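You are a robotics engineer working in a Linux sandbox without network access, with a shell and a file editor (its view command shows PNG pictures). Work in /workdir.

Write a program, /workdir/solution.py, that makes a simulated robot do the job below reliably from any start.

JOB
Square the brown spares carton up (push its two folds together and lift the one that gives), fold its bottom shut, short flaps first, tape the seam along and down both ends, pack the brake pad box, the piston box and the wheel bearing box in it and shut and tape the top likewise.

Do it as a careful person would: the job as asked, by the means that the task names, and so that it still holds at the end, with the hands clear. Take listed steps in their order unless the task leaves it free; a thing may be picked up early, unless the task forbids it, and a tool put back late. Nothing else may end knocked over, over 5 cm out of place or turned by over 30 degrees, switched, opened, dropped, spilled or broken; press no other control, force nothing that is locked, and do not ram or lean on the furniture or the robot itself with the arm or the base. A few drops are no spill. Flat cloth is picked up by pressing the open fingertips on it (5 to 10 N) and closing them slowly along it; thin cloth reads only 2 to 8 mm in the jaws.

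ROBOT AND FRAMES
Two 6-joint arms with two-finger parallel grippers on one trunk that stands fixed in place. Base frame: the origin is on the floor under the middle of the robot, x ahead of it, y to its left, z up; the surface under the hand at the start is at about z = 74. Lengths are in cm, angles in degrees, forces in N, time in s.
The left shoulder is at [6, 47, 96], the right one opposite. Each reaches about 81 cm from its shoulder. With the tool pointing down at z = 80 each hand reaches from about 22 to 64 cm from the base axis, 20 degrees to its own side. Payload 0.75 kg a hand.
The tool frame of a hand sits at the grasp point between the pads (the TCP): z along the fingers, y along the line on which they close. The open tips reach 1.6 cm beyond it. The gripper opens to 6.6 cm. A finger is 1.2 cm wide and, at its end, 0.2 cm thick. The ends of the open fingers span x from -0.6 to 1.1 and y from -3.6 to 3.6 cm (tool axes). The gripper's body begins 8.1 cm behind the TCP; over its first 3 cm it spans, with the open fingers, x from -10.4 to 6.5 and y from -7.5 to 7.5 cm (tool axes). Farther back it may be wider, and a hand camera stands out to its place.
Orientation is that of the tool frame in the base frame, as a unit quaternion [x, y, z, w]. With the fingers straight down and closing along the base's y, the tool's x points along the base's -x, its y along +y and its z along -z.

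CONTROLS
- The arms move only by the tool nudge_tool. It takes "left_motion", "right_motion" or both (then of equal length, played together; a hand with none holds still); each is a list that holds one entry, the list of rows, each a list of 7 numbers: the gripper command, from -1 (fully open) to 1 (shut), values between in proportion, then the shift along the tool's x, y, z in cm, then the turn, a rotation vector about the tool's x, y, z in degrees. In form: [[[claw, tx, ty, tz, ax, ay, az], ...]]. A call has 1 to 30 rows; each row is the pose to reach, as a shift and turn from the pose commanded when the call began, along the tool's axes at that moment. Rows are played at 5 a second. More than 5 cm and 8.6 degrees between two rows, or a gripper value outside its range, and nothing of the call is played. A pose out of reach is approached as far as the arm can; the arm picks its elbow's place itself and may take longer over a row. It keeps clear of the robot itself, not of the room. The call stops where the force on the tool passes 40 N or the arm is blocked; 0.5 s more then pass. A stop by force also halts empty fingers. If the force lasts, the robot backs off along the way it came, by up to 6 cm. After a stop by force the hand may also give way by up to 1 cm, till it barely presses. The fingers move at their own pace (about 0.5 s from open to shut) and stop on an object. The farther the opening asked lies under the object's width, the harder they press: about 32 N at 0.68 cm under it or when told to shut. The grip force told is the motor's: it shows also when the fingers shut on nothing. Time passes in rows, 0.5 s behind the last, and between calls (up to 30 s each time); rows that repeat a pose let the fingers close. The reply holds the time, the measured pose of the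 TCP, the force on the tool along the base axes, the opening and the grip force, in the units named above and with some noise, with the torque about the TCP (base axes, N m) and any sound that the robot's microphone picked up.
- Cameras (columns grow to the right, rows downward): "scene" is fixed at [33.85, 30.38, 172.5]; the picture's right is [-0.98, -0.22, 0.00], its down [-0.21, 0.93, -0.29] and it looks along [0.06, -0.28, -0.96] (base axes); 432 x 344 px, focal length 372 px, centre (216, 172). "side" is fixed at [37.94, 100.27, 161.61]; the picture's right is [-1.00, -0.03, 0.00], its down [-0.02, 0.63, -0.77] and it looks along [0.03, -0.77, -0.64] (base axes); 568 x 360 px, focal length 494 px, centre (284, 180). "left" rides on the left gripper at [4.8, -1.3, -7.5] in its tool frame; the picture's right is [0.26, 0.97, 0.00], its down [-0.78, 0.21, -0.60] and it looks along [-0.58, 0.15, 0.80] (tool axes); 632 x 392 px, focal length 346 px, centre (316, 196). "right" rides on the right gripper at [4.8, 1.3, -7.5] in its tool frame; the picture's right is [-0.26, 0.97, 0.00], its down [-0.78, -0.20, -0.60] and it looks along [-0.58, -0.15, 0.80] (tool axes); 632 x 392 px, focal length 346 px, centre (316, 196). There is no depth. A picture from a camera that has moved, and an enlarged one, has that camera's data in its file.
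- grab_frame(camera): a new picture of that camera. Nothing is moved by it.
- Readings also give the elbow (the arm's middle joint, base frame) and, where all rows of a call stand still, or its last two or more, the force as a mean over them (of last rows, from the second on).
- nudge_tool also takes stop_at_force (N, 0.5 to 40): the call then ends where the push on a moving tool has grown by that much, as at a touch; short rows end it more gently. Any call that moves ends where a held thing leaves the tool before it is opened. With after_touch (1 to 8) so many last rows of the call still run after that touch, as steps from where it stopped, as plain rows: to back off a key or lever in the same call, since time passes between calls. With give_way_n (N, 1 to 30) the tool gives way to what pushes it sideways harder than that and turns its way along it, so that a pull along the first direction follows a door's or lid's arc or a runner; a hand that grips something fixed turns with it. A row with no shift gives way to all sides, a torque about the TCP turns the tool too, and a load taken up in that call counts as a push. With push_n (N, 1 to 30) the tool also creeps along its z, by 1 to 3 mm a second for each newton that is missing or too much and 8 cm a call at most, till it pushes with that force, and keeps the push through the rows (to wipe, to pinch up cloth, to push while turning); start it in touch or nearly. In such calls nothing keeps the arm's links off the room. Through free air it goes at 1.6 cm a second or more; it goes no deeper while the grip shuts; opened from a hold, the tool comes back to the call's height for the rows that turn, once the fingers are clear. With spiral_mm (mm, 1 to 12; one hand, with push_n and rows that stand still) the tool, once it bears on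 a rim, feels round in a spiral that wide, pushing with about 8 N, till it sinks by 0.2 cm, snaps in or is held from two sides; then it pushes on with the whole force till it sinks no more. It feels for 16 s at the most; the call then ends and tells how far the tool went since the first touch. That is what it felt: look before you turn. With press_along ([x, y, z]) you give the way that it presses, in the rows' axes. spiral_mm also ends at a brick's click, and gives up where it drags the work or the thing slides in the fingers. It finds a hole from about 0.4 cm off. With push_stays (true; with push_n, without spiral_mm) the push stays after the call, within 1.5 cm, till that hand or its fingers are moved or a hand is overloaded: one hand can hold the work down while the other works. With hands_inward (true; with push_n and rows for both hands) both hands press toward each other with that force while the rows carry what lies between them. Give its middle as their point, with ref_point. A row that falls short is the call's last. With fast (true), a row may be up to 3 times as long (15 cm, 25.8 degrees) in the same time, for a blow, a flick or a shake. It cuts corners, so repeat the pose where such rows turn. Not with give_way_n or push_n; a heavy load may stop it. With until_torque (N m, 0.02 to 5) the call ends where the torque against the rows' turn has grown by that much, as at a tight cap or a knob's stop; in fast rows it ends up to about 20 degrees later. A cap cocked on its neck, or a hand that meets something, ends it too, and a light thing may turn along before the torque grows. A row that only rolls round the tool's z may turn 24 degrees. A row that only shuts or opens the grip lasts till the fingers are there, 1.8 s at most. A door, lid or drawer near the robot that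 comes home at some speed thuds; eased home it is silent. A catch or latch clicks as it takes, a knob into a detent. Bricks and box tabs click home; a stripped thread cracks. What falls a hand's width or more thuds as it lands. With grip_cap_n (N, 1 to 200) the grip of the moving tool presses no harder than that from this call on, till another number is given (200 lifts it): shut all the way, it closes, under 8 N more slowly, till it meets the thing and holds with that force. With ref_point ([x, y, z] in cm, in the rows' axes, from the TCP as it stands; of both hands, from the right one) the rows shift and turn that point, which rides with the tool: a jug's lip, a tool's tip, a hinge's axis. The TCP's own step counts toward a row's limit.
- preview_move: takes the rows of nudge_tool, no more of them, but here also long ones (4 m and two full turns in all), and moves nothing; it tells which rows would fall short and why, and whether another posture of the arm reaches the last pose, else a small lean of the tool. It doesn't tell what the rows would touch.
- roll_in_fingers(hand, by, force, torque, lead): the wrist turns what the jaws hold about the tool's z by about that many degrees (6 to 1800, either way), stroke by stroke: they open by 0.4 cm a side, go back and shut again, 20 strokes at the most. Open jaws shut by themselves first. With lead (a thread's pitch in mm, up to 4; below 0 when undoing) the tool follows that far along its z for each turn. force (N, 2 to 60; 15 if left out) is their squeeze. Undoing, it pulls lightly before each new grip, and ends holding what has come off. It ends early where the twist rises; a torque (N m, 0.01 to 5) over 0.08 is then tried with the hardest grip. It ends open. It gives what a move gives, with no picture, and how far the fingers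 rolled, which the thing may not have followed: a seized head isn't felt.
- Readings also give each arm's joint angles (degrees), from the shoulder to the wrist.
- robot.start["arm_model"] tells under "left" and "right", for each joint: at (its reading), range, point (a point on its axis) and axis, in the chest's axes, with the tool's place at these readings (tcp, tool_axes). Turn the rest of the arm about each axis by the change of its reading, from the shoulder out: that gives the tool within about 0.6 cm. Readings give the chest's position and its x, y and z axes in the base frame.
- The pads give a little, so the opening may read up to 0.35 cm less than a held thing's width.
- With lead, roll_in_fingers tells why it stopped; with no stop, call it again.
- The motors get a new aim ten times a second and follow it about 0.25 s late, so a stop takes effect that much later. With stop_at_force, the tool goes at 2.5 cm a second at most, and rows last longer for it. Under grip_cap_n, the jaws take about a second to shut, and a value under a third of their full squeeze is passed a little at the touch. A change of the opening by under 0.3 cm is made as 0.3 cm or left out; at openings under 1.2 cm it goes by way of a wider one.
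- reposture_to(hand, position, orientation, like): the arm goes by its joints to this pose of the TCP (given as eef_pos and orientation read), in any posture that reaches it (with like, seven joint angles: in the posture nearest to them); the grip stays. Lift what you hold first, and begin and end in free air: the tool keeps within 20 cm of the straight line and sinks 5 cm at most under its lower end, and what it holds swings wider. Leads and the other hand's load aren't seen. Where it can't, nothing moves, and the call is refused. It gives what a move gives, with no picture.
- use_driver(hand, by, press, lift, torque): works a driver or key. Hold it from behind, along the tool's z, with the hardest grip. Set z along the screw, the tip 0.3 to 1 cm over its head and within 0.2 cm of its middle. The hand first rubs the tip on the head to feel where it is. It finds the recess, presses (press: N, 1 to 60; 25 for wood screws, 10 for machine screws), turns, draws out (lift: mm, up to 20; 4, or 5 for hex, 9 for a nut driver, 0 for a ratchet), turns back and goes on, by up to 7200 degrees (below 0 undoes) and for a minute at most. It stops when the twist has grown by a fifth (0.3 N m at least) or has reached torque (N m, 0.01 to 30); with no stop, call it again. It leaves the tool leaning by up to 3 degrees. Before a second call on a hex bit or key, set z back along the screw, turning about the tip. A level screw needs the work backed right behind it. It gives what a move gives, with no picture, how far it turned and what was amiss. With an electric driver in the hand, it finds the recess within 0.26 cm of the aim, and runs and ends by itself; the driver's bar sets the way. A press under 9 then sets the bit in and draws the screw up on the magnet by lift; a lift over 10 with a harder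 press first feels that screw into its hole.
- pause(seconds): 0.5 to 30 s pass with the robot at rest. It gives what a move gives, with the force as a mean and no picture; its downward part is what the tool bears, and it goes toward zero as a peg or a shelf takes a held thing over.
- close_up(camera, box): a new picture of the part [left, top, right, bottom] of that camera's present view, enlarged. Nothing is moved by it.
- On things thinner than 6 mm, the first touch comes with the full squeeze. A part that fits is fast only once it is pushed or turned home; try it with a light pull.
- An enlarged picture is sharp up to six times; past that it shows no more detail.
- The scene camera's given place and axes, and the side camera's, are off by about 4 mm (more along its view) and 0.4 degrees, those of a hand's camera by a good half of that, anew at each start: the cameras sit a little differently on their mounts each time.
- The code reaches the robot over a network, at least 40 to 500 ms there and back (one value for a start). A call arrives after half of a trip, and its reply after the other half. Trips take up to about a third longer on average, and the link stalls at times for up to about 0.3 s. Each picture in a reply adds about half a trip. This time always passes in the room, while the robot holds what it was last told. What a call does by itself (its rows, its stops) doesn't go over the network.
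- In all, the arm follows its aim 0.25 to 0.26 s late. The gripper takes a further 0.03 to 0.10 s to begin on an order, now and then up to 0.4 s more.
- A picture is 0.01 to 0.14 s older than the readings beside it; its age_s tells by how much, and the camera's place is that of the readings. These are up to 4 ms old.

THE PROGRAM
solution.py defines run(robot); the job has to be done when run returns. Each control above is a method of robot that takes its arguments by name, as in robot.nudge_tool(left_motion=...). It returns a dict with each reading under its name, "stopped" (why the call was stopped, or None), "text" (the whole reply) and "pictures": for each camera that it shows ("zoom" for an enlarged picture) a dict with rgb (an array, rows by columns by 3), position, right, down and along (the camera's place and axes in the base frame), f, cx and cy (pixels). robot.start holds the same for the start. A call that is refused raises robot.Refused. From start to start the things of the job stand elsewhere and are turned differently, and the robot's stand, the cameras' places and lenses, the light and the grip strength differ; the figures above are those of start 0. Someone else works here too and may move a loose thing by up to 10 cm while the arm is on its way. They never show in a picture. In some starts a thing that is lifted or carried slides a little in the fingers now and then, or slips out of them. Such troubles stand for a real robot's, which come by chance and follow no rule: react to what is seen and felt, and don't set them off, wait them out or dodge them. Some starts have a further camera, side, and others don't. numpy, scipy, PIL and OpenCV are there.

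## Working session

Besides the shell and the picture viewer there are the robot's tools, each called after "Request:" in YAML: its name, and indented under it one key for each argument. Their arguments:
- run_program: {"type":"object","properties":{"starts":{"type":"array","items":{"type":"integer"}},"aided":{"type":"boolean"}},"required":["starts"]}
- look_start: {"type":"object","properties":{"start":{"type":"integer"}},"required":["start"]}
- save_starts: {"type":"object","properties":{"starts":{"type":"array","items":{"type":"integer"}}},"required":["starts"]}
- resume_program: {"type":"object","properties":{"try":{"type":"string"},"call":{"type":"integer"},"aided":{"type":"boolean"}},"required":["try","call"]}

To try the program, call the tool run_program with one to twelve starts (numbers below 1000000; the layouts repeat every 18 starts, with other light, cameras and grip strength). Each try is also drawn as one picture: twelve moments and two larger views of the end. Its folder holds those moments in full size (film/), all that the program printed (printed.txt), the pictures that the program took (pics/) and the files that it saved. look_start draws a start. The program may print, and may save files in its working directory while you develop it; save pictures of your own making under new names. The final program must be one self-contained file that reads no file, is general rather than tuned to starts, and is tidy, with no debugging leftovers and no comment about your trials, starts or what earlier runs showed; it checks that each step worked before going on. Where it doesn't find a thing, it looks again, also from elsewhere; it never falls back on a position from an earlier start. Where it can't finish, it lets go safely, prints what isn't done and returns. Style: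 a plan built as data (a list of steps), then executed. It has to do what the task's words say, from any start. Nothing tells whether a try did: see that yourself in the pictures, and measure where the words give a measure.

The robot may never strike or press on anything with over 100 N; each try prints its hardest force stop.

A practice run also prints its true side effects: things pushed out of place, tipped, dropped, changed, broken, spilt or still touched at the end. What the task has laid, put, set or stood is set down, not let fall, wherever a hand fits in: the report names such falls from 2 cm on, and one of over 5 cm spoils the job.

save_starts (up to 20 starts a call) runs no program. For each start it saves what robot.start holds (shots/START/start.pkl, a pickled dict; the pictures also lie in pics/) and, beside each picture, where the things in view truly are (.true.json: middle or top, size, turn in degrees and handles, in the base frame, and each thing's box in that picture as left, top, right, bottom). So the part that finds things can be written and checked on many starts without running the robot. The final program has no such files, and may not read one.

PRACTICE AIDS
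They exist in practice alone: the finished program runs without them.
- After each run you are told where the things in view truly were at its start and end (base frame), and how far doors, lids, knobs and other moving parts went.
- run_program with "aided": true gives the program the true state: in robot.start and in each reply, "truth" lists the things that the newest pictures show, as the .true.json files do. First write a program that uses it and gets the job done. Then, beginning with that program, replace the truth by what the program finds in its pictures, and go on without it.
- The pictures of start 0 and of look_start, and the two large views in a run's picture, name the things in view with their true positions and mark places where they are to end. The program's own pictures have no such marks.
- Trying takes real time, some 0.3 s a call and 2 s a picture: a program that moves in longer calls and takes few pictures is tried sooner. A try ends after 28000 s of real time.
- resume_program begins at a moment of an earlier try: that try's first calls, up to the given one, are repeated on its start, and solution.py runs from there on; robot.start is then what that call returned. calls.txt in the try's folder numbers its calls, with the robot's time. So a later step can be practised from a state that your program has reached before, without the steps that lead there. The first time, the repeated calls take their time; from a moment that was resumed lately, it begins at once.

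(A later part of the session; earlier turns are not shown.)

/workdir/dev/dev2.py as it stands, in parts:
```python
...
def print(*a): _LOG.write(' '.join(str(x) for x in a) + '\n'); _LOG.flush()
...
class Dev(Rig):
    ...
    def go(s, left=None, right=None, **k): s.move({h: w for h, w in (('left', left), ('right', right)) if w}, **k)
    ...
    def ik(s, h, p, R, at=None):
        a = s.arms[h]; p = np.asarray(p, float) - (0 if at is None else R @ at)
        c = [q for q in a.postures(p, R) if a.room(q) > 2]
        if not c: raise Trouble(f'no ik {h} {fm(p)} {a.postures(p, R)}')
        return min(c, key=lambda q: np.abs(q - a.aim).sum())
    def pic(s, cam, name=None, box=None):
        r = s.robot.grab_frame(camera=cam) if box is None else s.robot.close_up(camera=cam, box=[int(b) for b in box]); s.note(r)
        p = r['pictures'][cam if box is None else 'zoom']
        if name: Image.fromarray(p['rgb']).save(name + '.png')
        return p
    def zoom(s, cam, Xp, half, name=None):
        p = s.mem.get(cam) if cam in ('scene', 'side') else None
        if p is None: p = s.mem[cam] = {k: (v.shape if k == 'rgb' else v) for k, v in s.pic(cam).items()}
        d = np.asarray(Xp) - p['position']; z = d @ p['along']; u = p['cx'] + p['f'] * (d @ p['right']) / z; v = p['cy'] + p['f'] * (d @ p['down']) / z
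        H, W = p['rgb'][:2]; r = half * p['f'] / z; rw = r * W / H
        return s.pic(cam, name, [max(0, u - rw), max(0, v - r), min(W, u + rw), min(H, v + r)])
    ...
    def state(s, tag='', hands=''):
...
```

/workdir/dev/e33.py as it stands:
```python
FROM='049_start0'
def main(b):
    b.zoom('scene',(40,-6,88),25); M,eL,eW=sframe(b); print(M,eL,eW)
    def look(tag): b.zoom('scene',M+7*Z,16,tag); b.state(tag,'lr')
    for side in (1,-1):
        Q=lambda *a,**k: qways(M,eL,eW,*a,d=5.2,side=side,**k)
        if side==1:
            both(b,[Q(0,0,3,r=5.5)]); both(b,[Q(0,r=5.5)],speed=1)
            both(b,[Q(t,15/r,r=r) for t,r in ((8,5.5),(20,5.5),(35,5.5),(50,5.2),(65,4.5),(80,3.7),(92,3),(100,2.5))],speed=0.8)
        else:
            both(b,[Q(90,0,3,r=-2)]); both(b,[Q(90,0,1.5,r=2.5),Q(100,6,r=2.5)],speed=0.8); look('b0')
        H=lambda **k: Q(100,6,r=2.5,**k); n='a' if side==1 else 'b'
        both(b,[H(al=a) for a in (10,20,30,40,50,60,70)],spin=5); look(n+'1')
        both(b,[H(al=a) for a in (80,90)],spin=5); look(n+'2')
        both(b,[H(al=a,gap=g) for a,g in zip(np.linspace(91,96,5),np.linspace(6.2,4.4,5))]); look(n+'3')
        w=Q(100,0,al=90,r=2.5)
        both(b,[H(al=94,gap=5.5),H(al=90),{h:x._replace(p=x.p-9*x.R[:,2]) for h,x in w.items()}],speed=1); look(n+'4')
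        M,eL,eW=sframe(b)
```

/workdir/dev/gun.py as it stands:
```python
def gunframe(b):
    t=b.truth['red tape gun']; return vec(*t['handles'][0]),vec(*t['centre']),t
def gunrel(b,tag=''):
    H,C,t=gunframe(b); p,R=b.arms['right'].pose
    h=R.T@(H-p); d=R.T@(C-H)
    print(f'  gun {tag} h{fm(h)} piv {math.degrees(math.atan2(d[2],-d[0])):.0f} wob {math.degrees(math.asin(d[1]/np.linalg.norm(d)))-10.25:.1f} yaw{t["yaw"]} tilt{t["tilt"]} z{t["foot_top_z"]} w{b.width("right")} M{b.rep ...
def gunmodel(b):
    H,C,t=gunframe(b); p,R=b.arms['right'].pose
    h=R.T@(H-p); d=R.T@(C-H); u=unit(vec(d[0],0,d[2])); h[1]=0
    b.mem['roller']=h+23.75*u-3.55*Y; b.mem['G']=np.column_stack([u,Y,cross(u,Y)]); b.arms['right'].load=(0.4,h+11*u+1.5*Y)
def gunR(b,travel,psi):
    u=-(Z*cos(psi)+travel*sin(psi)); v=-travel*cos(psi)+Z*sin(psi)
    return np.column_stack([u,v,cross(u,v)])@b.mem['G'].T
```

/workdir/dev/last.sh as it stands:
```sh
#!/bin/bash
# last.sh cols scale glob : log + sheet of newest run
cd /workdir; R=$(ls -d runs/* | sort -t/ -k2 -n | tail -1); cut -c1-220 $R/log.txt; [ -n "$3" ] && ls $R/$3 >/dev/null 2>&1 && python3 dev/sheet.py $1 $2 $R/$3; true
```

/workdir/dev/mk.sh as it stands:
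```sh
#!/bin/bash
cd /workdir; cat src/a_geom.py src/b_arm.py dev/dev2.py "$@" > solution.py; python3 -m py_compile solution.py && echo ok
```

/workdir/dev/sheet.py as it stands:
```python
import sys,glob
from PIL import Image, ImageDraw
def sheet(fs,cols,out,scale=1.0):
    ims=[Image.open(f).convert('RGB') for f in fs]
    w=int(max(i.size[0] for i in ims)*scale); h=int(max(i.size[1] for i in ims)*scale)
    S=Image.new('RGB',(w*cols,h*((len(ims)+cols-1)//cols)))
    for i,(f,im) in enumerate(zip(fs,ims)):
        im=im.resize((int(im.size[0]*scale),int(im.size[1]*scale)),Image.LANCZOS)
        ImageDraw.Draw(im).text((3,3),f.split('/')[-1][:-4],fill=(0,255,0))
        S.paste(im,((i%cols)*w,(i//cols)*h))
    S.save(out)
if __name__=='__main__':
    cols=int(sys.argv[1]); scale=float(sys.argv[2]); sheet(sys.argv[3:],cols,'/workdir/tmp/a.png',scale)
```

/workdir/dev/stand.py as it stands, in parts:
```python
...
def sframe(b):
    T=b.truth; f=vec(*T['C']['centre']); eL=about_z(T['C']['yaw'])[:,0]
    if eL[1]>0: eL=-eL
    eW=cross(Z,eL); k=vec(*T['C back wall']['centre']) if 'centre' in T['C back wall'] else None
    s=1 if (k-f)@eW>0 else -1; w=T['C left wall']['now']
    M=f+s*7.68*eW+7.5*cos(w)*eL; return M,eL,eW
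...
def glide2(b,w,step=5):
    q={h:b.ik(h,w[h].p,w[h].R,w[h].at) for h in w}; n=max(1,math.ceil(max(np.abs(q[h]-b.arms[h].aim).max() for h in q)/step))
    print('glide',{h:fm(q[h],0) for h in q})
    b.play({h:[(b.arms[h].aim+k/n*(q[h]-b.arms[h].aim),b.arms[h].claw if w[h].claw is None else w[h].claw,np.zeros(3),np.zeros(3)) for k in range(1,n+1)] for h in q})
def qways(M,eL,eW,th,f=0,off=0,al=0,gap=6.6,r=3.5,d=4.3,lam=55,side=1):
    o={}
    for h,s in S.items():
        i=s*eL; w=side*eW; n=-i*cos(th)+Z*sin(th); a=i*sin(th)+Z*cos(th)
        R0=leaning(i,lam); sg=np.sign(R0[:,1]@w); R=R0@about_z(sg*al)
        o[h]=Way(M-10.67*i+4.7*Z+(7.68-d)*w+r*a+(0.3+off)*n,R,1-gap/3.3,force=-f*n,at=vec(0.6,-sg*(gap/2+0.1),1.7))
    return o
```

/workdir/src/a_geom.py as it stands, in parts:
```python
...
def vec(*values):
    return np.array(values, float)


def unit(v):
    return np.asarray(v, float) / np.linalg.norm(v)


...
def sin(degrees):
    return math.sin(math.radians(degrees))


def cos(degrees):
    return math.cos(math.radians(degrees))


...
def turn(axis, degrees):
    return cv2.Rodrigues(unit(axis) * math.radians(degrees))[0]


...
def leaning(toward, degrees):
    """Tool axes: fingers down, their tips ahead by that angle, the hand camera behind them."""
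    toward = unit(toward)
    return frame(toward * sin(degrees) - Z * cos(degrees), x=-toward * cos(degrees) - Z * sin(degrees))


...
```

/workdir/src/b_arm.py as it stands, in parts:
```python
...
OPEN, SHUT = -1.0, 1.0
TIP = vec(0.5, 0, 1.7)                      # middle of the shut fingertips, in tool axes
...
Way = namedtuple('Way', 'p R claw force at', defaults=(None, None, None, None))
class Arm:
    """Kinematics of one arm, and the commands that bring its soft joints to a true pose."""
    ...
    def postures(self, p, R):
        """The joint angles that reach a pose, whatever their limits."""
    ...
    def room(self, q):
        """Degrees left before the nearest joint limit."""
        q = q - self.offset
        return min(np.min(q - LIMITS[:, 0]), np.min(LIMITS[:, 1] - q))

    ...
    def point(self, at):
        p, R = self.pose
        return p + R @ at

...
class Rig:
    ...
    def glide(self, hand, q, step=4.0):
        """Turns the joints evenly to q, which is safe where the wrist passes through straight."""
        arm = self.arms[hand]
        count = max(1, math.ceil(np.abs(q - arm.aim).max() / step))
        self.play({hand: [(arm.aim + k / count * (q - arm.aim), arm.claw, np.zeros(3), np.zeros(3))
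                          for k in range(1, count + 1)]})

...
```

View /workdir/tmp/a.png

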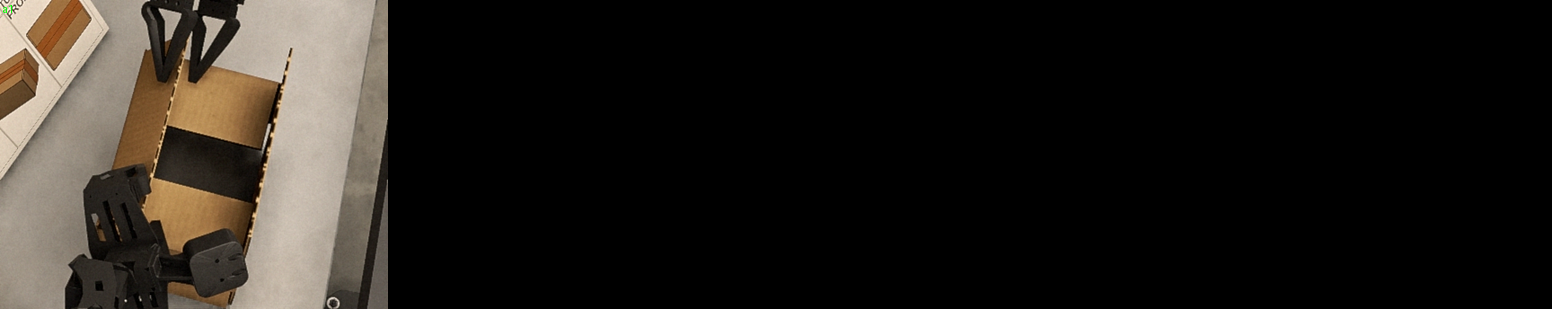

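```bash
cd /workdir && cat > dev/off.py <<'EOF'
exec(open('/workdir/src/a_geom.py').read()); exec(open('/workdir/src/b_arm.py').read()); exec(open('/workdir/dev/stand.py').read())
np.set_printoptions(precision=1, suppress=True, linewidth=160)
def fm(v, n=0): return '(' + ' '.join(f'{x:.{n}f}' for x in np.ravel(v)) + ')'
ARM={h:Arm(h,vec(6,47*s,96)) for h,s in S.items()}
def show(tag,ws):
    o=tag
    for h,w in ws.items():
        p=w.p-(0 if w.at is None else w.R@w.at); o+=' | '+h[0]+' '+' '.join(fm(q)+('' if ARM[h].room(q)>3 else '!') for q in ARM[h].postures(p,w.R))
    print(o)
EOF
cat > tmp/t.py <<'EOF'
exec(open('/workdir/dev/off.py').read())
eL=-Y; eW=X
for M in (vec(39,-6,86.6),vec(39,-6,79.2)):
  for side in (1,-1):
    for al in (0,45,90): show(f'{M[2]} side{side} al{al}',qways(M,eL,eW,100,al=al,r=2.5,d=5.2,side=side))
for z,roll in ((81.7,0),(86.6,90),(82.8,90),(88,0),(82.8,-90)):
    show(f'press z{z} roll{roll}',{h:Way(vec(39,-6,z)-s*10.9*eL,turn(-eL,roll)@leaning(s*eL,88),at=TIP) for h,s in S.items()})
EOF
python3 tmp/t.py
```

```text
86.6 side1 al0 | l (35 32 86 67 47 -97) (35 32 86 -113 -47 83) | r (22 23 102 69 55 -111) (22 23 102 -111 -55 69)
86.6 side1 al45 | l (37 30 86 65 46 -138) (37 30 86 -115 -46 42) | r (24 20 103 68 54 -153) (24 20 103 -112 -54 27)
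86.6 side1 al90 | l (40 26 91 67 43 176)! (40 26 91 -113 -43 -4) | r (26 16 108 70 52 161) (26 16 108 -110 -52 -19)
86.6 side-1 al0 | l (45 18 110 81 36 -109) (45 18 110 -99 -36 71) | r (30 7 127 80 46 -121) (30 7 127 -100 -46 59)
86.6 side-1 al45 | l (45 19 104 75 37 -56) (45 19 104 -105 -37 124) | r (30 8 122 76 47 -69) (30 8 122 -104 -47 111)
86.6 side-1 al90 | l (43 22 99 71 39 -7) (43 22 99 -109 -39 173)! | r (29 11 116 73 49 -21) (29 11 116 -107 -49 159)
79.2 side1 al0 | l (35 40 88 76 44 -111) (35 40 88 -104 -44 69) | r (22 32 104 77 52 -124) (22 32 104 -103 -52 56)
79.2 side1 al45 | l (37 37 89 75 42 -152) (37 37 89 -105 -42 28) | r (24 28 106 77 50 -167) (24 28 106 -103 -50 13)
79.2 side1 al90 | l (40 34 94 78 40 160) (40 34 94 -102 -40 -20) | r (26 25 111 79 48 146) (26 25 111 -101 -48 -34)
79.2 side-1 al0 | l (45 28 112 98 36 -129) (45 28 112 -82 -36 51) | r (30 19 129 94 46 -141) (30 19 129 -86 -46 39)
79.2 side-1 al45 | l (45 28 107 91 35 -75) (45 28 107 -89 -35 105) | r (30 18 125 89 45 -88) (30 18 125 -91 -45 92)
79.2 side-1 al90 | l (43 30 102 85 37 -25) (43 30 102 -95 -37 155) | r (29 21 119 85 46 -39) (29 21 119 -95 -46 141)
press z81.7 roll0 | l (32 50 106 119 76 -160) (32 50 106 -61 -76 20) | r (14 47 117 103 84 -165) (14 47 117 -77 -84 15)
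press z86.6 roll90 | l (31 45 106 116 77 -64) (31 45 106 -64 -77 116) | r (14 41 117 101 86 -69) (14 41 117 -79 -86 111)
press z82.8 roll90 | l (31 51 104 116 78 -68) (31 51 104 -64 -78 112) | r (14 48 114 101 87 -73) (14 48 114 -79 -87 107)
press z88 roll0 | l (32 40 110 117 73 -154) (32 40 110 -63 -73 26) | r (14 36 121 102 83 -158) (14 36 121 -78 -83 22)
press z82.8 roll-90 | l (33 50 109 123 78 108) (33 50 109 -57 -78 -72) | r (15 47 120 106 86 103) (15 47 120 -74 -86 -77)
```

```bash
cd /workdir
python3 - <<'EOF'
s=open('/workdir/dev/e33.py').read()
s=s.replace("for side in (1,-1):","for side in (-1,1):").replace("if side==1:\n","if side==-1:\n").replace("n='a' if side==1 else 'b'","n='a' if side==-1 else 'b'; top=90 if side==-1 else 70")
s=s.replace("for a in (80,90)]","for a in (top-0.1,top)]").replace("np.linspace(91,96,5)","np.linspace(top,top+3,5)").replace("al=90,r=2.5","al=top,r=2.5").replace("H(al=94,gap=5.5),H(al=90)","H(al=top,gap=5.5),H(al=top)")
open('/workdir/dev/e33.py','w').write(s)
EOF
dev/mk.sh dev/gun.py dev/stand.py dev/e33.py
```

```text
ok
```

Request:
resume_program:
  try: "049_start0"
  call: 66
  aided: true

```text
start 0: the program ran to its end; ended at 159 s after 23 calls; force stops 0; side effects: spares gun was pushed out of place; picture: runs/057_start0/film.png
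truly, at the start (base frame, cm): brown spares carton middle [44.7, -6.8, 74.2], turned -95.0 degrees; brake pad box middle [35.7, 30.8, 75.5], turned -66.0 degrees; brown spares carton inside top [40.2, -6.5, 81.8], turned -95.0 degrees; piston box middle [56.8, 17.9, 76.6], turned -100.0 degrees; wheel bearing box middle [49.8, 30.1, 75.4], turned -20.0 degrees; brown spares carton left bottom flap middle [36.5, -3.1, 74.8], turned to 0.0 degrees (shut 90.0, open 0.0); brown spares carton front bottom flap middle [35.8, -6.1, 74.2], turned to 0.0 degrees (shut 90.0, open 0.0); brown spares carton left wall middle [44.9, -3.8, 74.8], turned to 2.0 degrees (shut 90.0, open 0.0); brown spares carton back bottom flap middle [34.5, -21.0, 75.1], turned to 0.0 degrees (shut 90.0, open 0.0); brown spares carton back wall middle [43.3, -21.8, 75.1], turned to 178.0 degrees (shut 90.0, open 0.0); brown spares carton left top flap middle [53.4, -4.6, 74.8], turned to 0.0 degrees (shut 90.0, open 0.0); brown spares carton front top flap middle [53.5, -7.6, 74.2], turned to 0.0 degrees (shut 90.0, open 0.0); brown spares carton back top flap middle [52.2, -22.6, 75.1], turned to 0.0 degrees (shut 90.0, open 0.0); leaflet middle [71.5, -12.5, 87.3], turned -109.0 degrees
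truly, at the end (base frame, cm): brown spares carton middle [31.6, -2.9, 86.6], turned -94.0 degrees; brake pad box middle [35.7, 30.8, 75.5], turned -66.0 degrees; brown spares carton inside top [39.2, -3.4, 91.1], turned -94.0 degrees; piston box middle [56.8, 17.9, 76.6], turned -100.0 degrees; wheel bearing box middle [49.8, 30.1, 75.4], turned -20.0 degrees; brown spares carton left bottom flap middle [39.7, 3.4, 91.7], turned to 84.5 degrees (shut 90.0, open 0.0); brown spares carton right bottom flap middle [38.8, -10.3, 91.7], turned to 84.5 degrees (shut 90.0, open 0.0); brown spares carton left wall middle [40.0, 7.2, 86.6], turned to 89.9 degrees (shut 90.0, open 0.0); brown spares carton back bottom flap middle [45.1, -3.8, 95.1], turned to 27.8 degrees (shut 90.0, open 0.0); brown spares carton right wall middle [38.5, -14.1, 86.6], turned to 89.9 degrees (shut 90.0, open 0.0); brown spares carton front bottom flap middle [33.5, -3.0, 95.0], turned to 30.1 degrees (shut 90.0, open 0.0); brown spares carton back wall middle [46.9, -4.0, 86.6], turned to 90.1 degrees (shut 90.0, open 0.0); brown spares carton left top flap middle [40.0, 7.2, 78.2], turned to 0.0 degrees (shut 90.0, open 0.0); brown spares carton right top flap middle [38.5, -14.1, 78.2], turned to -0.0 degrees (shut 90.0, open 0.0); brown spares carton back top flap middle [47.0, -4.0, 77.8], turned to -1.3 degrees (shut 90.0, open 0.0); brown spares carton front top flap middle [31.7, -2.9, 77.8], turned to 1.4 degrees (shut 90.0, open 0.0)
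truly, parts that move: brown spares carton left bottom flap turns from 90 (shut) to 0 (open) degrees: 0 at the start, 0 to 109.8 on the way, 84.5 at the end; brown spares carton front bottom flap turns from 90 (shut) to 0 (open) degrees: 0 at the start, 0 to 64.4 on the way, 30.1 at the end; brown spares carton left wall turns from 90 (shut) to 0 (open) degrees: 2 at the start, 2 to 89.9 on the way, 89.9 at the end; brown spares carton back bottom flap turns from 90 (shut) to 0 (open) degrees: 0 at the start, 0 to 57.2 on the way, 27.8 at the end; brown spares carton back wall turns from 90 (shut) to 0 (open) degrees: 178 at the start, 90.1 to 178 on the way, 90.1 at the end; brown spares carton left top flap turns from 90 (shut) to 0 (open) degrees: 0 at the start, 0 to 0 on the way, 0 at the end; brown spares carton front top flap turns from 90 (shut) to 0 (open) degrees: 0 at the start, 0 to 3.6 on the way, 1.4 at the end; brown spares carton back top flap turns from 90 (shut) to 0 (open) degrees: 0 at the start, -2.6 to 0.9 on the way, -1.3 at the end
```

```bash
cd /workdir && rm -f tmp/a.png; dev/last.sh 5 0.85 '[ab]?.png'
```

```text
resumed 111.9 111.9
[39.77 -6.01 86.6 ] [-0.02 -1.    0.  ] [ 1.   -0.02  0.  ]
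[126.7] a1 C(32.0 -5.7 86.6) y-91 t90 W(87.8) b(101 101 38 0) t(0 0 1 0) |l(37.5 2.2 91.0) e(0.0 -0.0 -0.2) F(-4 2 8) |r(37.3 -14.2 90.9) e(0.2 -0.1 -0.2) F(-4 -2 8)
[129.3] a2 C(32.0 -5.7 86.6) y-91 t90 W(87.8) b(102 102 52 0) t(0 0 1 1) |l(37.4 2.2 90.8) e(0.0 0.0 -0.3) F(-4 4 9) |r(37.2 -14.2 90.8) e(0.0 -0.1 -0.4) F(-4 -1 8)
[131.9] a3 C(31.8 -5.7 86.6) y-91 t90 W(87.8) b(98 101 64 0) t(0 0 2 -1) |l(37.1 1.9 91.0) e(-0.3 -0.3 -0.2) F(1 -4 8) |r(36.9 -13.9 90.9) e(-0.2 0.2 -0.2) F(1 5 8)
[135.9] a4 C(32.5 -3.9 86.6) y-94 t90 W(87.4) b(88 80 30 0) t(0 0 1 0) |l(37.6 9.6 96.2) e(0.1 -0.0 -0.1) F(4 -3 -1) |r(37.0 -21.5 96.2) e(0.0 -0.0 -0.1) F(4 1 -2)
[143.5] b0 C(32.5 -3.9 86.6) y-94 t90 W(87.4) b(110 105 30 0) t(0 0 1 0) |l(42.9 3.0 90.8) e(-0.3 -0.2 -0.4) F(-1 -1 7) |r(42.0 -13.2 90.9) e(-0.0 -0.1 -0.3) F(1 2 8)
[149.1] b1 C(32.6 -3.9 86.6) y-94 t90 W(87.5) b(101 101 30 41) t(0 0 0 1) |l(43.1 3.1 91.0) e(-0.1 -0.1 -0.1) F(3 -3 7) |r(42.0 -13.2 90.9) e(-0.1 -0.1 -0.3) F(3 3 7)
[151.1] b2 C(32.6 -3.9 86.6) y-94 t90 W(87.5) b(101 101 30 41) t(0 0 0 1) |l(43.0 3.2 91.0) e(-0.1 -0.0 -0.2) F(1 -3 7) |r(42.0 -13.2 90.9) e(-0.1 -0.1 -0.3) F(1 2 4)
[153.8] b3 C(32.1 -3.8 86.6) y-94 t90 W(87.4) b(98 100 30 57) t(0 0 4 -3) |l(43.0 2.9 91.0) e(-0.1 -0.3 -0.1) F(4 -6 5) |r(41.9 -12.9 91.0) e(-0.1 0.2 -0.2) F(5 6 6)
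[157.8] b4 C(31.6 -2.9 86.6) y-94 t90 W(89.9) b(84 84 30 28) t(0 0 1 -1) |l(43.7 10.5 96.3) e(0.0 -0.1 -0.0) F(6 -3 -2) |r(41.6 -20.5 96.3) e(0.0 -0.0 -0.1) F(5 2 0)
```

View /workdir/tmp/a.png

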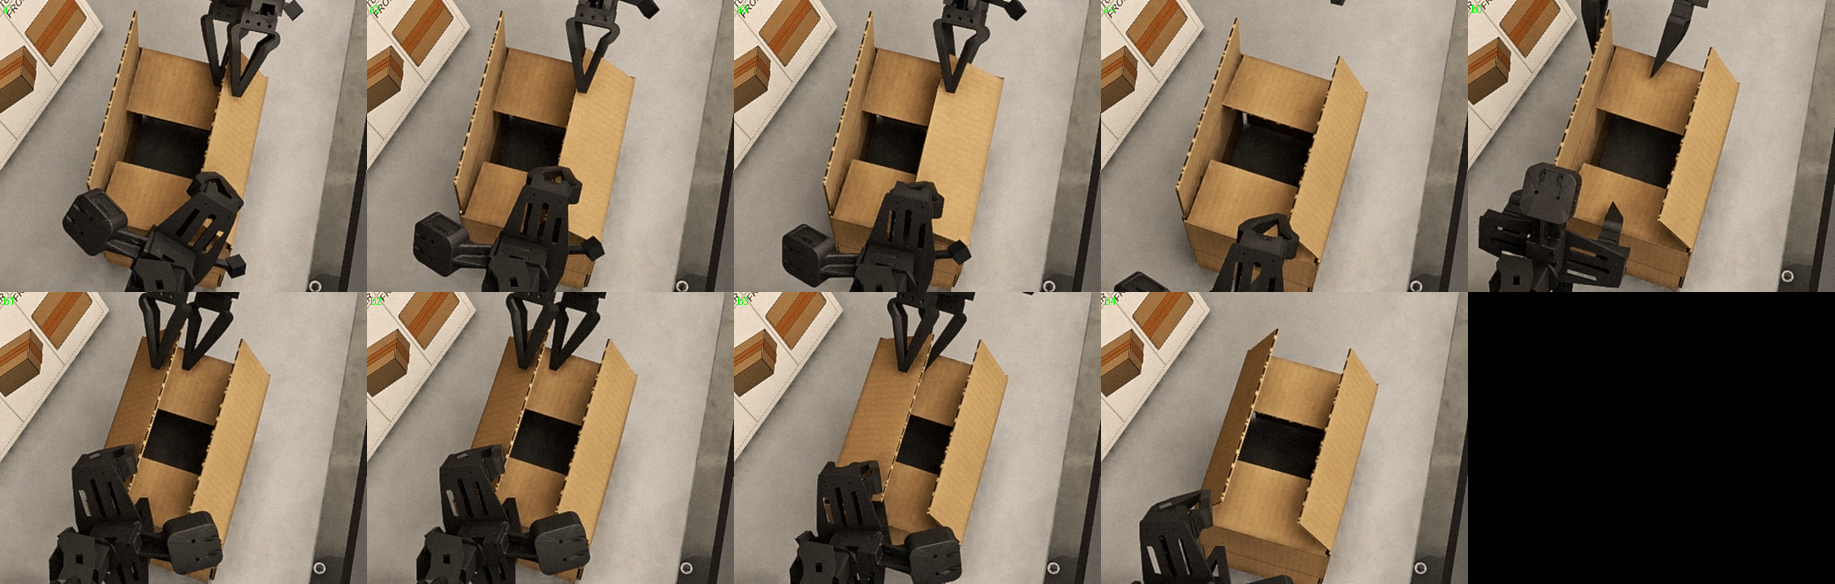

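```bash
cd /workdir
tail -3 runs/057_start0/calls.txt
cat > dev/e34.py <<'EOF'
FROM='057_start0'
def main(b):
    b.zoom('scene',(40,-6,88),25); M,eL,eW=sframe(b); print(M,eL,eW)
    def look(tag): b.zoom('scene',M+7*Z,16,tag); b.state(tag,'lr')
    def on(side,L,r,th,off=0):
        i=-side*eW; n=-i*cos(th)+Z*sin(th); a=i*sin(th)+Z*cos(th)
        return M-7.68*i+5.05*Z+L*eL+r*a+(0.25+off)*n,n
    RL=leaning(unit(eL+eW),50); sg=np.sign(RL[:,1]@eW); atL=vec(0.8,-sg*3.4,1.7); RR=leaning(-eL,45)
    def lw(th,f=0,off=0): p,n=on(-1,8,5.3,th,off); return Way(p,RL,OPEN,force=-f*n,at=atL)
    def rw(th,f=0,off=0): p,n=on(1,8.3,5,th,off); return Way(p,RR,SHUT,force=-f*n,at=vec(0.8,0,1.7))
    up=lambda w,z: w._replace(p=w.p+z*Z)
    b.go(left=[Way(b.arms['left'].point(TIP)+8*Z,None,at=TIP)],right=[Way(b.arms['right'].point(TIP)+5*Z,None,at=TIP)])
    glide2(b,{'left':up(lw(30,0,1.5),8),'right':up(rw(28,0,2),5)})
    b.go(left=[lw(30,0,1),lw(33,0.5)],right=[rw(28,0,1.5),rw(30,0.5)],speed=1.5); look('a0')
    b.go(left=[lw(38,1)]*5,right=[rw(t,f) for t,f in ((40,1.5),(52,2.5),(65,3.5),(78,4),(90,5))],speed=0.8); look('a1')
    b.go(left=[lw(t,f) for t,f in ((50,2),(63,3),(77,4),(90,5))],right=[rw(90,5)],speed=0.8); look('a2')
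    w=lw(90); at=vec(0.8,0,1.7); P=w.p+RL@(at-atL)
    b.go(left=[Way(P,RL,force=-9*Z,at=at)],right=[rw(90,0),rw(90,0,3),up(rw(90,0,3),8)._replace(claw=OPEN)],speed=1.5); look('a3')
    b.go(right=[Way(vec(35,-35,100),leaning(Y,30))])
    glide2(b,{'right':Way(vec(32,-55,97),leaning(X,30),OPEN)}); b.pic('right'); print(b.arms['right'].aim)
    H,C,t=gunframe(b); g=H+vec(0.3,0,0.2); R=leaning(X,52); b.ignore.add('red tape gun')
    b.glide('right',b.ik('right',g+5*Z,R)); b.state('','r')
    b.go(right=[Way(g,R,-0.5)],speed=1.5); b.go(right=[Way(g,R,SHUT)],hold=4); b.pic('right'); gunrel(b,'grip')
    for k,(dz,l) in enumerate([(8,45),(16,30),(23,10),(30,0)]):
        b.glide('right',b.ik('right',g+dz*Z+dz/6*X,leaning(X,l)),3)
    b.zoom('side',g+vec(8,0,15),20,'a4'); gunrel(b,'up'); b.state('','lr'); print(b.arms['right'].aim)
EOF
dev/mk.sh dev/gun.py dev/stand.py dev/e34.py
```

```text
87 154.2 s close_up
88 157.8 s nudge_tool
89 158.2 s close_up
ok
```

Request:
resume_program:
  try: "057_start0"
  call: 88
  aided: true

```text
start 0: the program ran to its end; ended at 226 s after 26 calls; force stops 0; side effects: spares carton back bottom is still touched; spares carton front bottom is still touched; spares gun is still touched; picture: runs/058_start0/film.png
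truly, at the start (base frame, cm): brown spares carton middle [44.7, -6.8, 74.2], turned -95.0 degrees; brake pad box middle [35.7, 30.8, 75.5], turned -66.0 degrees; brown spares carton inside top [40.2, -6.5, 81.8], turned -95.0 degrees; piston box middle [56.8, 17.9, 76.6], turned -100.0 degrees; wheel bearing box middle [49.8, 30.1, 75.4], turned -20.0 degrees; brown spares carton left bottom flap middle [36.5, -3.1, 74.8], turned to 0.0 degrees (shut 90.0, open 0.0); brown spares carton front bottom flap middle [35.8, -6.1, 74.2], turned to 0.0 degrees (shut 90.0, open 0.0); brown spares carton left wall middle [44.9, -3.8, 74.8], turned to 2.0 degrees (shut 90.0, open 0.0); brown spares carton back bottom flap middle [34.5, -21.0, 75.1], turned to 0.0 degrees (shut 90.0, open 0.0); brown spares carton back wall middle [43.3, -21.8, 75.1], turned to 178.0 degrees (shut 90.0, open 0.0); brown spares carton left top flap middle [53.4, -4.6, 74.8], turned to 0.0 degrees (shut 90.0, open 0.0); brown spares carton front top flap middle [53.5, -7.6, 74.2], turned to 0.0 degrees (shut 90.0, open 0.0); brown spares carton back top flap middle [52.2, -22.6, 75.1], turned to 0.0 degrees (shut 90.0, open 0.0); leaflet middle [71.5, -12.5, 87.3], turned -109.0 degrees
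truly, at the end (base frame, cm): brown spares carton middle [31.4, -2.8, 86.6], turned -95.0 degrees; brake pad box middle [35.7, 30.8, 75.5], turned -66.0 degrees; piston box middle [56.8, 17.9, 76.6], turned -100.0 degrees; wheel bearing box middle [49.8, 30.1, 75.4], turned -20.0 degrees; brown spares carton right bottom flap middle [38.6, -10.2, 91.3], turned to 90.0 degrees (shut 90.0, open 0.0); brown spares carton front bottom flap middle [35.2, -3.1, 91.7], turned to 90.3 degrees (shut 90.0, open 0.0); brown spares carton back bottom flap middle [43.0, -3.7, 91.7], turned to 90.3 degrees (shut 90.0, open 0.0); brown spares carton right wall middle [38.3, -14.1, 86.6], turned to 89.9 degrees (shut 90.0, open 0.0); brown spares carton back wall middle [46.8, -4.0, 86.6], turned to 90.1 degrees (shut 90.0, open 0.0); brown spares carton left bottom flap middle [39.6, 3.4, 91.3], turned to 90.0 degrees (shut 90.0, open 0.0); red tape gun middle [34.7, -58.2, 97.5], turned 179.0 degrees; brown spares carton left wall middle [40.0, 7.2, 86.6], turned to 89.9 degrees (shut 90.0, open 0.0); brown spares carton back top flap middle [46.8, -4.0, 77.8], turned to -1.0 degrees (shut 90.0, open 0.0); brown spares carton left top flap middle [40.0, 7.2, 78.2], turned to 0.0 degrees (shut 90.0, open 0.0); leaflet middle [71.5, -12.5, 87.3], turned -109.0 degrees
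truly, parts that move: brown spares carton left bottom flap turns from 90 (shut) to 0 (open) degrees: 0 at the start, 0 to 109.8 on the way, 90 at the end; brown spares carton front bottom flap turns from 90 (shut) to 0 (open) degrees: 0 at the start, 0 to 90.3 on the way, 90.3 at the end; brown spares carton left wall turns from 90 (shut) to 0 (open) degrees: 2 at the start, 2 to 89.9 on the way, 89.9 at the end; brown spares carton back bottom flap turns from 90 (shut) to 0 (open) degrees: 0 at the start, 0 to 90.3 on the way, 90.3 at the end; brown spares carton back wall turns from 90 (shut) to 0 (open) degrees: 178 at the start, 90.1 to 178 on the way, 90.1 at the end; brown spares carton left top flap turns from 90 (shut) to 0 (open) degrees: 0 at the start, 0 to 0 on the way, 0 at the end; brown spares carton front top flap turns from 90 (shut) to 0 (open) degrees: 0 at the start, 0 to 3.6 on the way, 1.1 at the end; brown spares carton back top flap turns from 90 (shut) to 0 (open) degrees: 0 at the start, -2.6 to 0.9 on the way, -1 at the end
```

```bash
cd /workdir && rm -f tmp/a.png; dev/last.sh 5 0.85 '[ab]?.png'
```

```text
resumed 157.8 157.8
[39.26 -3.45 86.6 ] [-0.07 -1.    0.  ] [ 1.   -0.07  0.  ]
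glide {'left': '(68 22 71 157 -40 -150)', 'right': '(28 16 84 -137 -61 107)'}
[167.7] a0 C(31.5 -2.8 86.7) y-95 t90 W(89.9) b(84 84 30 30) t(0 0 1 -1) |l(33.7 -11.0 96.3) e(0.0 0.1 0.1) F(-4 6 1) |r(44.2 -12.1 96.1) e(0.1 -0.0 0.0) F(6 3 0)
[171.2] a1 C(31.5 -2.8 86.6) y-95 t90 W(89.9) b(90 90 35 90) t(0 0 1 -1) |l(34.1 -11.2 96.1) e(0.0 -0.1 0.1) F(-3 6 0) |r(41.5 -12.0 91.7) e(0.1 -0.1 -0.2) F(3 0 8)
[174.3] a2 C(31.5 -2.8 86.6) y-95 t90 W(89.9) b(90 90 90 90) t(0 0 1 -1) |l(36.4 -11.2 91.7) e(0.0 0.0 -0.2) F(0 1 10) |r(41.5 -12.0 91.6) e(0.1 -0.1 -0.3) F(1 -1 8)
[177.9] a3 C(31.4 -2.8 86.6) y-95 t90 W(89.9) b(90 90 90 90) t(0 0 1 -1) |l(38.9 -9.0 91.6) e(-0.0 0.0 -0.3) F(-1 1 14) |r(41.1 -11.7 102.8) e(-0.2 0.2 -0.1) F(0 1 -4)
glide {'right': '(-26 -33 142 -162 -44 144)'}
[ -25.71  -32.81  142.35 -161.95  -44.42  144.26]
[193.5]  C(31.4 -2.8 86.6) y-95 t90 W(89.9) b(90 90 90 90) t(0 0 1 -1) |r(35.0 -59.8 82.0) e(-0.0 0.1 -0.1) F(1 -1 2)
  gun grip h(0.3 0.1 -0.1) piv 52 wob 0.9 yaw0.0 tilt0 z[74.0, 79.8] w2.18 M[0.1, -0.16, 0.07]
  gun up h(0.6 -0.1 1.3) piv 120 wob 0.8 yaw179.0 tilt121 z[82.8, 112.2] w2.18 M[-0.11, -0.37, 0.02]
[225.4]  C(31.4 -2.8 86.6) y-95 t90 W(89.9) b(90 90 90 90) t(0 0 1 -1) |l(39.0 -9.0 91.6) e(0.1 0.0 -0.3) F(0 1 16) |r(40.0 -59.9 106.8) e(0.0 -0.0 -0.3) F(-4 1 -6)
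[-20.23  -0.79  88.63   0.    92.16 -20.23]
```

View /workdir/tmp/a.png

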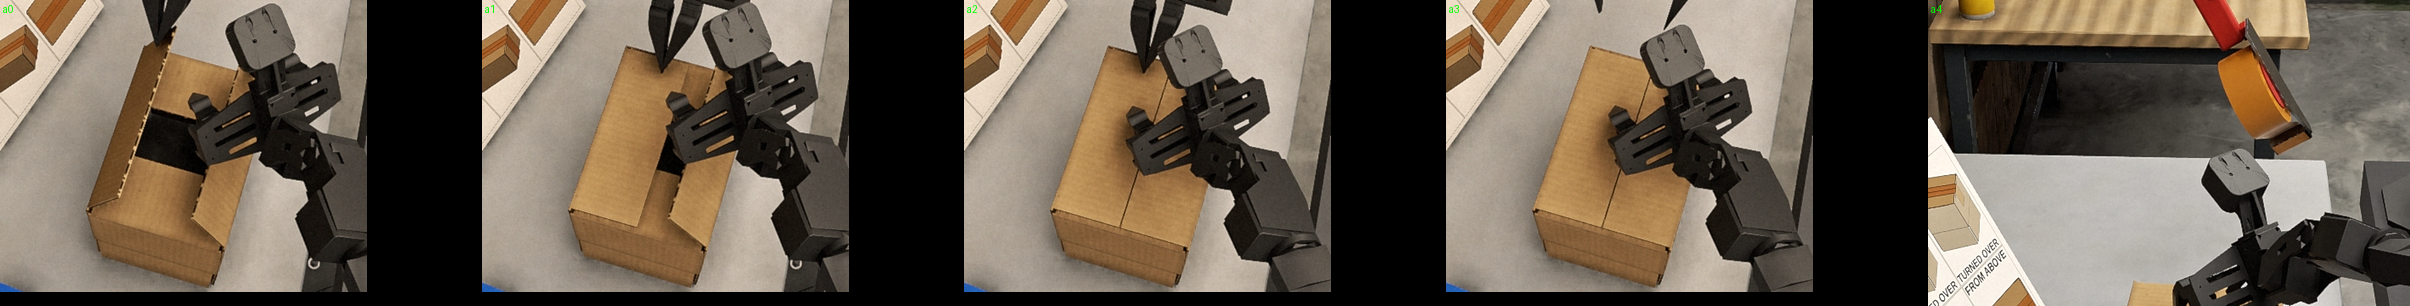

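```bash
cd /workdir
sed -n 88,116p runs/058_start0/calls.txt; grep -n "\[" runs/039_start0/log.txt | head -8 | cut -c1-200; ls runs/00[4-9]_start*/*.png runs/01*_start*/*.png runs/02[0-5]_start*/*.png | grep -iv film | tr '\n' ' ' | cut -c1-1500
```

```text
88 157.8 s nudge_tool
89 158.2 s close_up
90 159.9 s nudge_tool
91 165.2 s nudge_tool
92 167.7 s nudge_tool
93 168.1 s close_up
94 171.2 s nudge_tool
95 171.6 s close_up
96 174.3 s nudge_tool
97 174.7 s close_up
98 177.9 s nudge_tool
99 178.3 s close_up
100 181.1 s nudge_tool
101 184.4 s nudge_tool
102 184.8 s grab_frame
103 191.8 s nudge_tool
104 193.5 s nudge_tool
105 195.2 s nudge_tool
106 197.3 s nudge_tool
107 197.7 s grab_frame
108 201.6 s nudge_tool
109 208.5 s nudge_tool
110 210.0 s nudge_tool
111 217.0 s nudge_tool
112 222.6 s nudge_tool
113 225.4 s nudge_tool
114 225.8 s close_up
1:[9.9]  C(44.7 -6.8 74.2) y-95 t0 W(2.0) b(0 nan 0 0) t(0 0 0 0) |r(35.2 -45.2 82.1) e(-0.1 -0.0 0.0) F(2 0 4)
2:[ 10.53  10.21 166.14  11.1  -48.41  -0.89] [ 10.53   9.86 166.18  11.32 -47.84  -1.03]
3:[11.7]  C(44.7 -6.8 74.2) y-95 t0 W(2.0) b(0 nan 0 0) t(0 0 0 0) |r(35.2 -45.2 77.1) e(-0.1 -0.0 -0.0) F(0 -1 3)
4:  gun grip h(0.3 0.2 -0.1) piv 52 wob -0.8 yaw-1.0 tilt0 z[74.0, 79.8] w2.18 M[0.02, 0.33, 0.07]
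5:  gun 8 h(0.2 0.1 0.0) piv 64 wob 0.0 yaw-1.0 tilt19 z[73.7, 89.5] w2.18 M[-0.19, -0.01, -0.12]
6:[18.6]  C(44.7 -6.8 74.2) y-95 t0 W(2.0) b(0 nan 0 0) t(0 0 0 0) |r(36.4 -45.3 84.8) e(-0.2 -0.1 -0.3) F(0 2 -7)
7:  gun 16 h(0.3 0.1 0.2) piv 71 wob 0.1 yaw0.0 tilt43 z[73.5, 98.6] w2.18 M[0.01, 0.1, 0.07]
8:[24.2]  C(44.7 -6.8 74.2) y-95 t0 W(2.0) b(0 nan 0 0) t(0 0 0 0) |r(37.7 -45.2 92.7) e(-0.2 -0.0 -0.4) F(2 0 -7)
runs/004_start14/g1.png runs/004_start14/g2.png runs/004_start14/g3.png runs/004_start14/g4.png runs/004_start14/g5.png runs/005_start14/g1.png runs/005_start14/g2.png runs/005_start14/g3.png runs/005_start14/g4.png runs/005_start14/g5.png runs/005_start14/g6.png runs/006_start0/s0a.png runs/006_start0/s0b.png runs/006_start0/s1a.png runs/006_start0/s1b.png runs/006_start0/s1l.png runs/006_start0/s1r.png runs/006_start0/s2a.png runs/006_start0/s2b.png runs/006_start0/s3_020a.png runs/006_start0/s3_020b.png runs/006_start0/s3_045a.png runs/006_start0/s3_045b.png runs/006_start0/s3_100a.png runs/006_start0/s3_100b.png runs/006_start0/s4a.png runs/006_start0/s4b.png runs/007_start0/s0a.png runs/007_start0/s0b.png runs/007_start0/s1a.png runs/007_start0/s1b.png runs/007_start0/s1l.png runs/007_start0/s1r.png runs/007_start0/s2a.png runs/007_start0/s2b.png runs/007_start0/s3_020a.png runs/007_start0/s3_020b.png runs/007_start0/s3_045a.png runs/007_start0/s3_045b.png runs/007_start0/s3_100a.png runs/007_start0/s3_100b.png runs/007_start0/s4a.png runs/007_start0/s4b.png runs/008_start0/s0a.png runs/008_start0/s0b.png runs/008_start0/s1a.png runs/008_start0/s1b.png runs/008_start0/s1l.png runs/008_start0/s1r.png runs/008_start0/s2a.png runs/008_start0/s2b.png runs/008_start0/s3_020a.png runs/008_start0/s3_020b.png runs/008_start0/s3_045a.png runs/008_start0/s3_045b.png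 runs/008_start0/s3_100a.png runs/008_start0/s3_100b.png runs/008_start0/s4a.png runs/008_start0/s4b.png runs/009_sta
```

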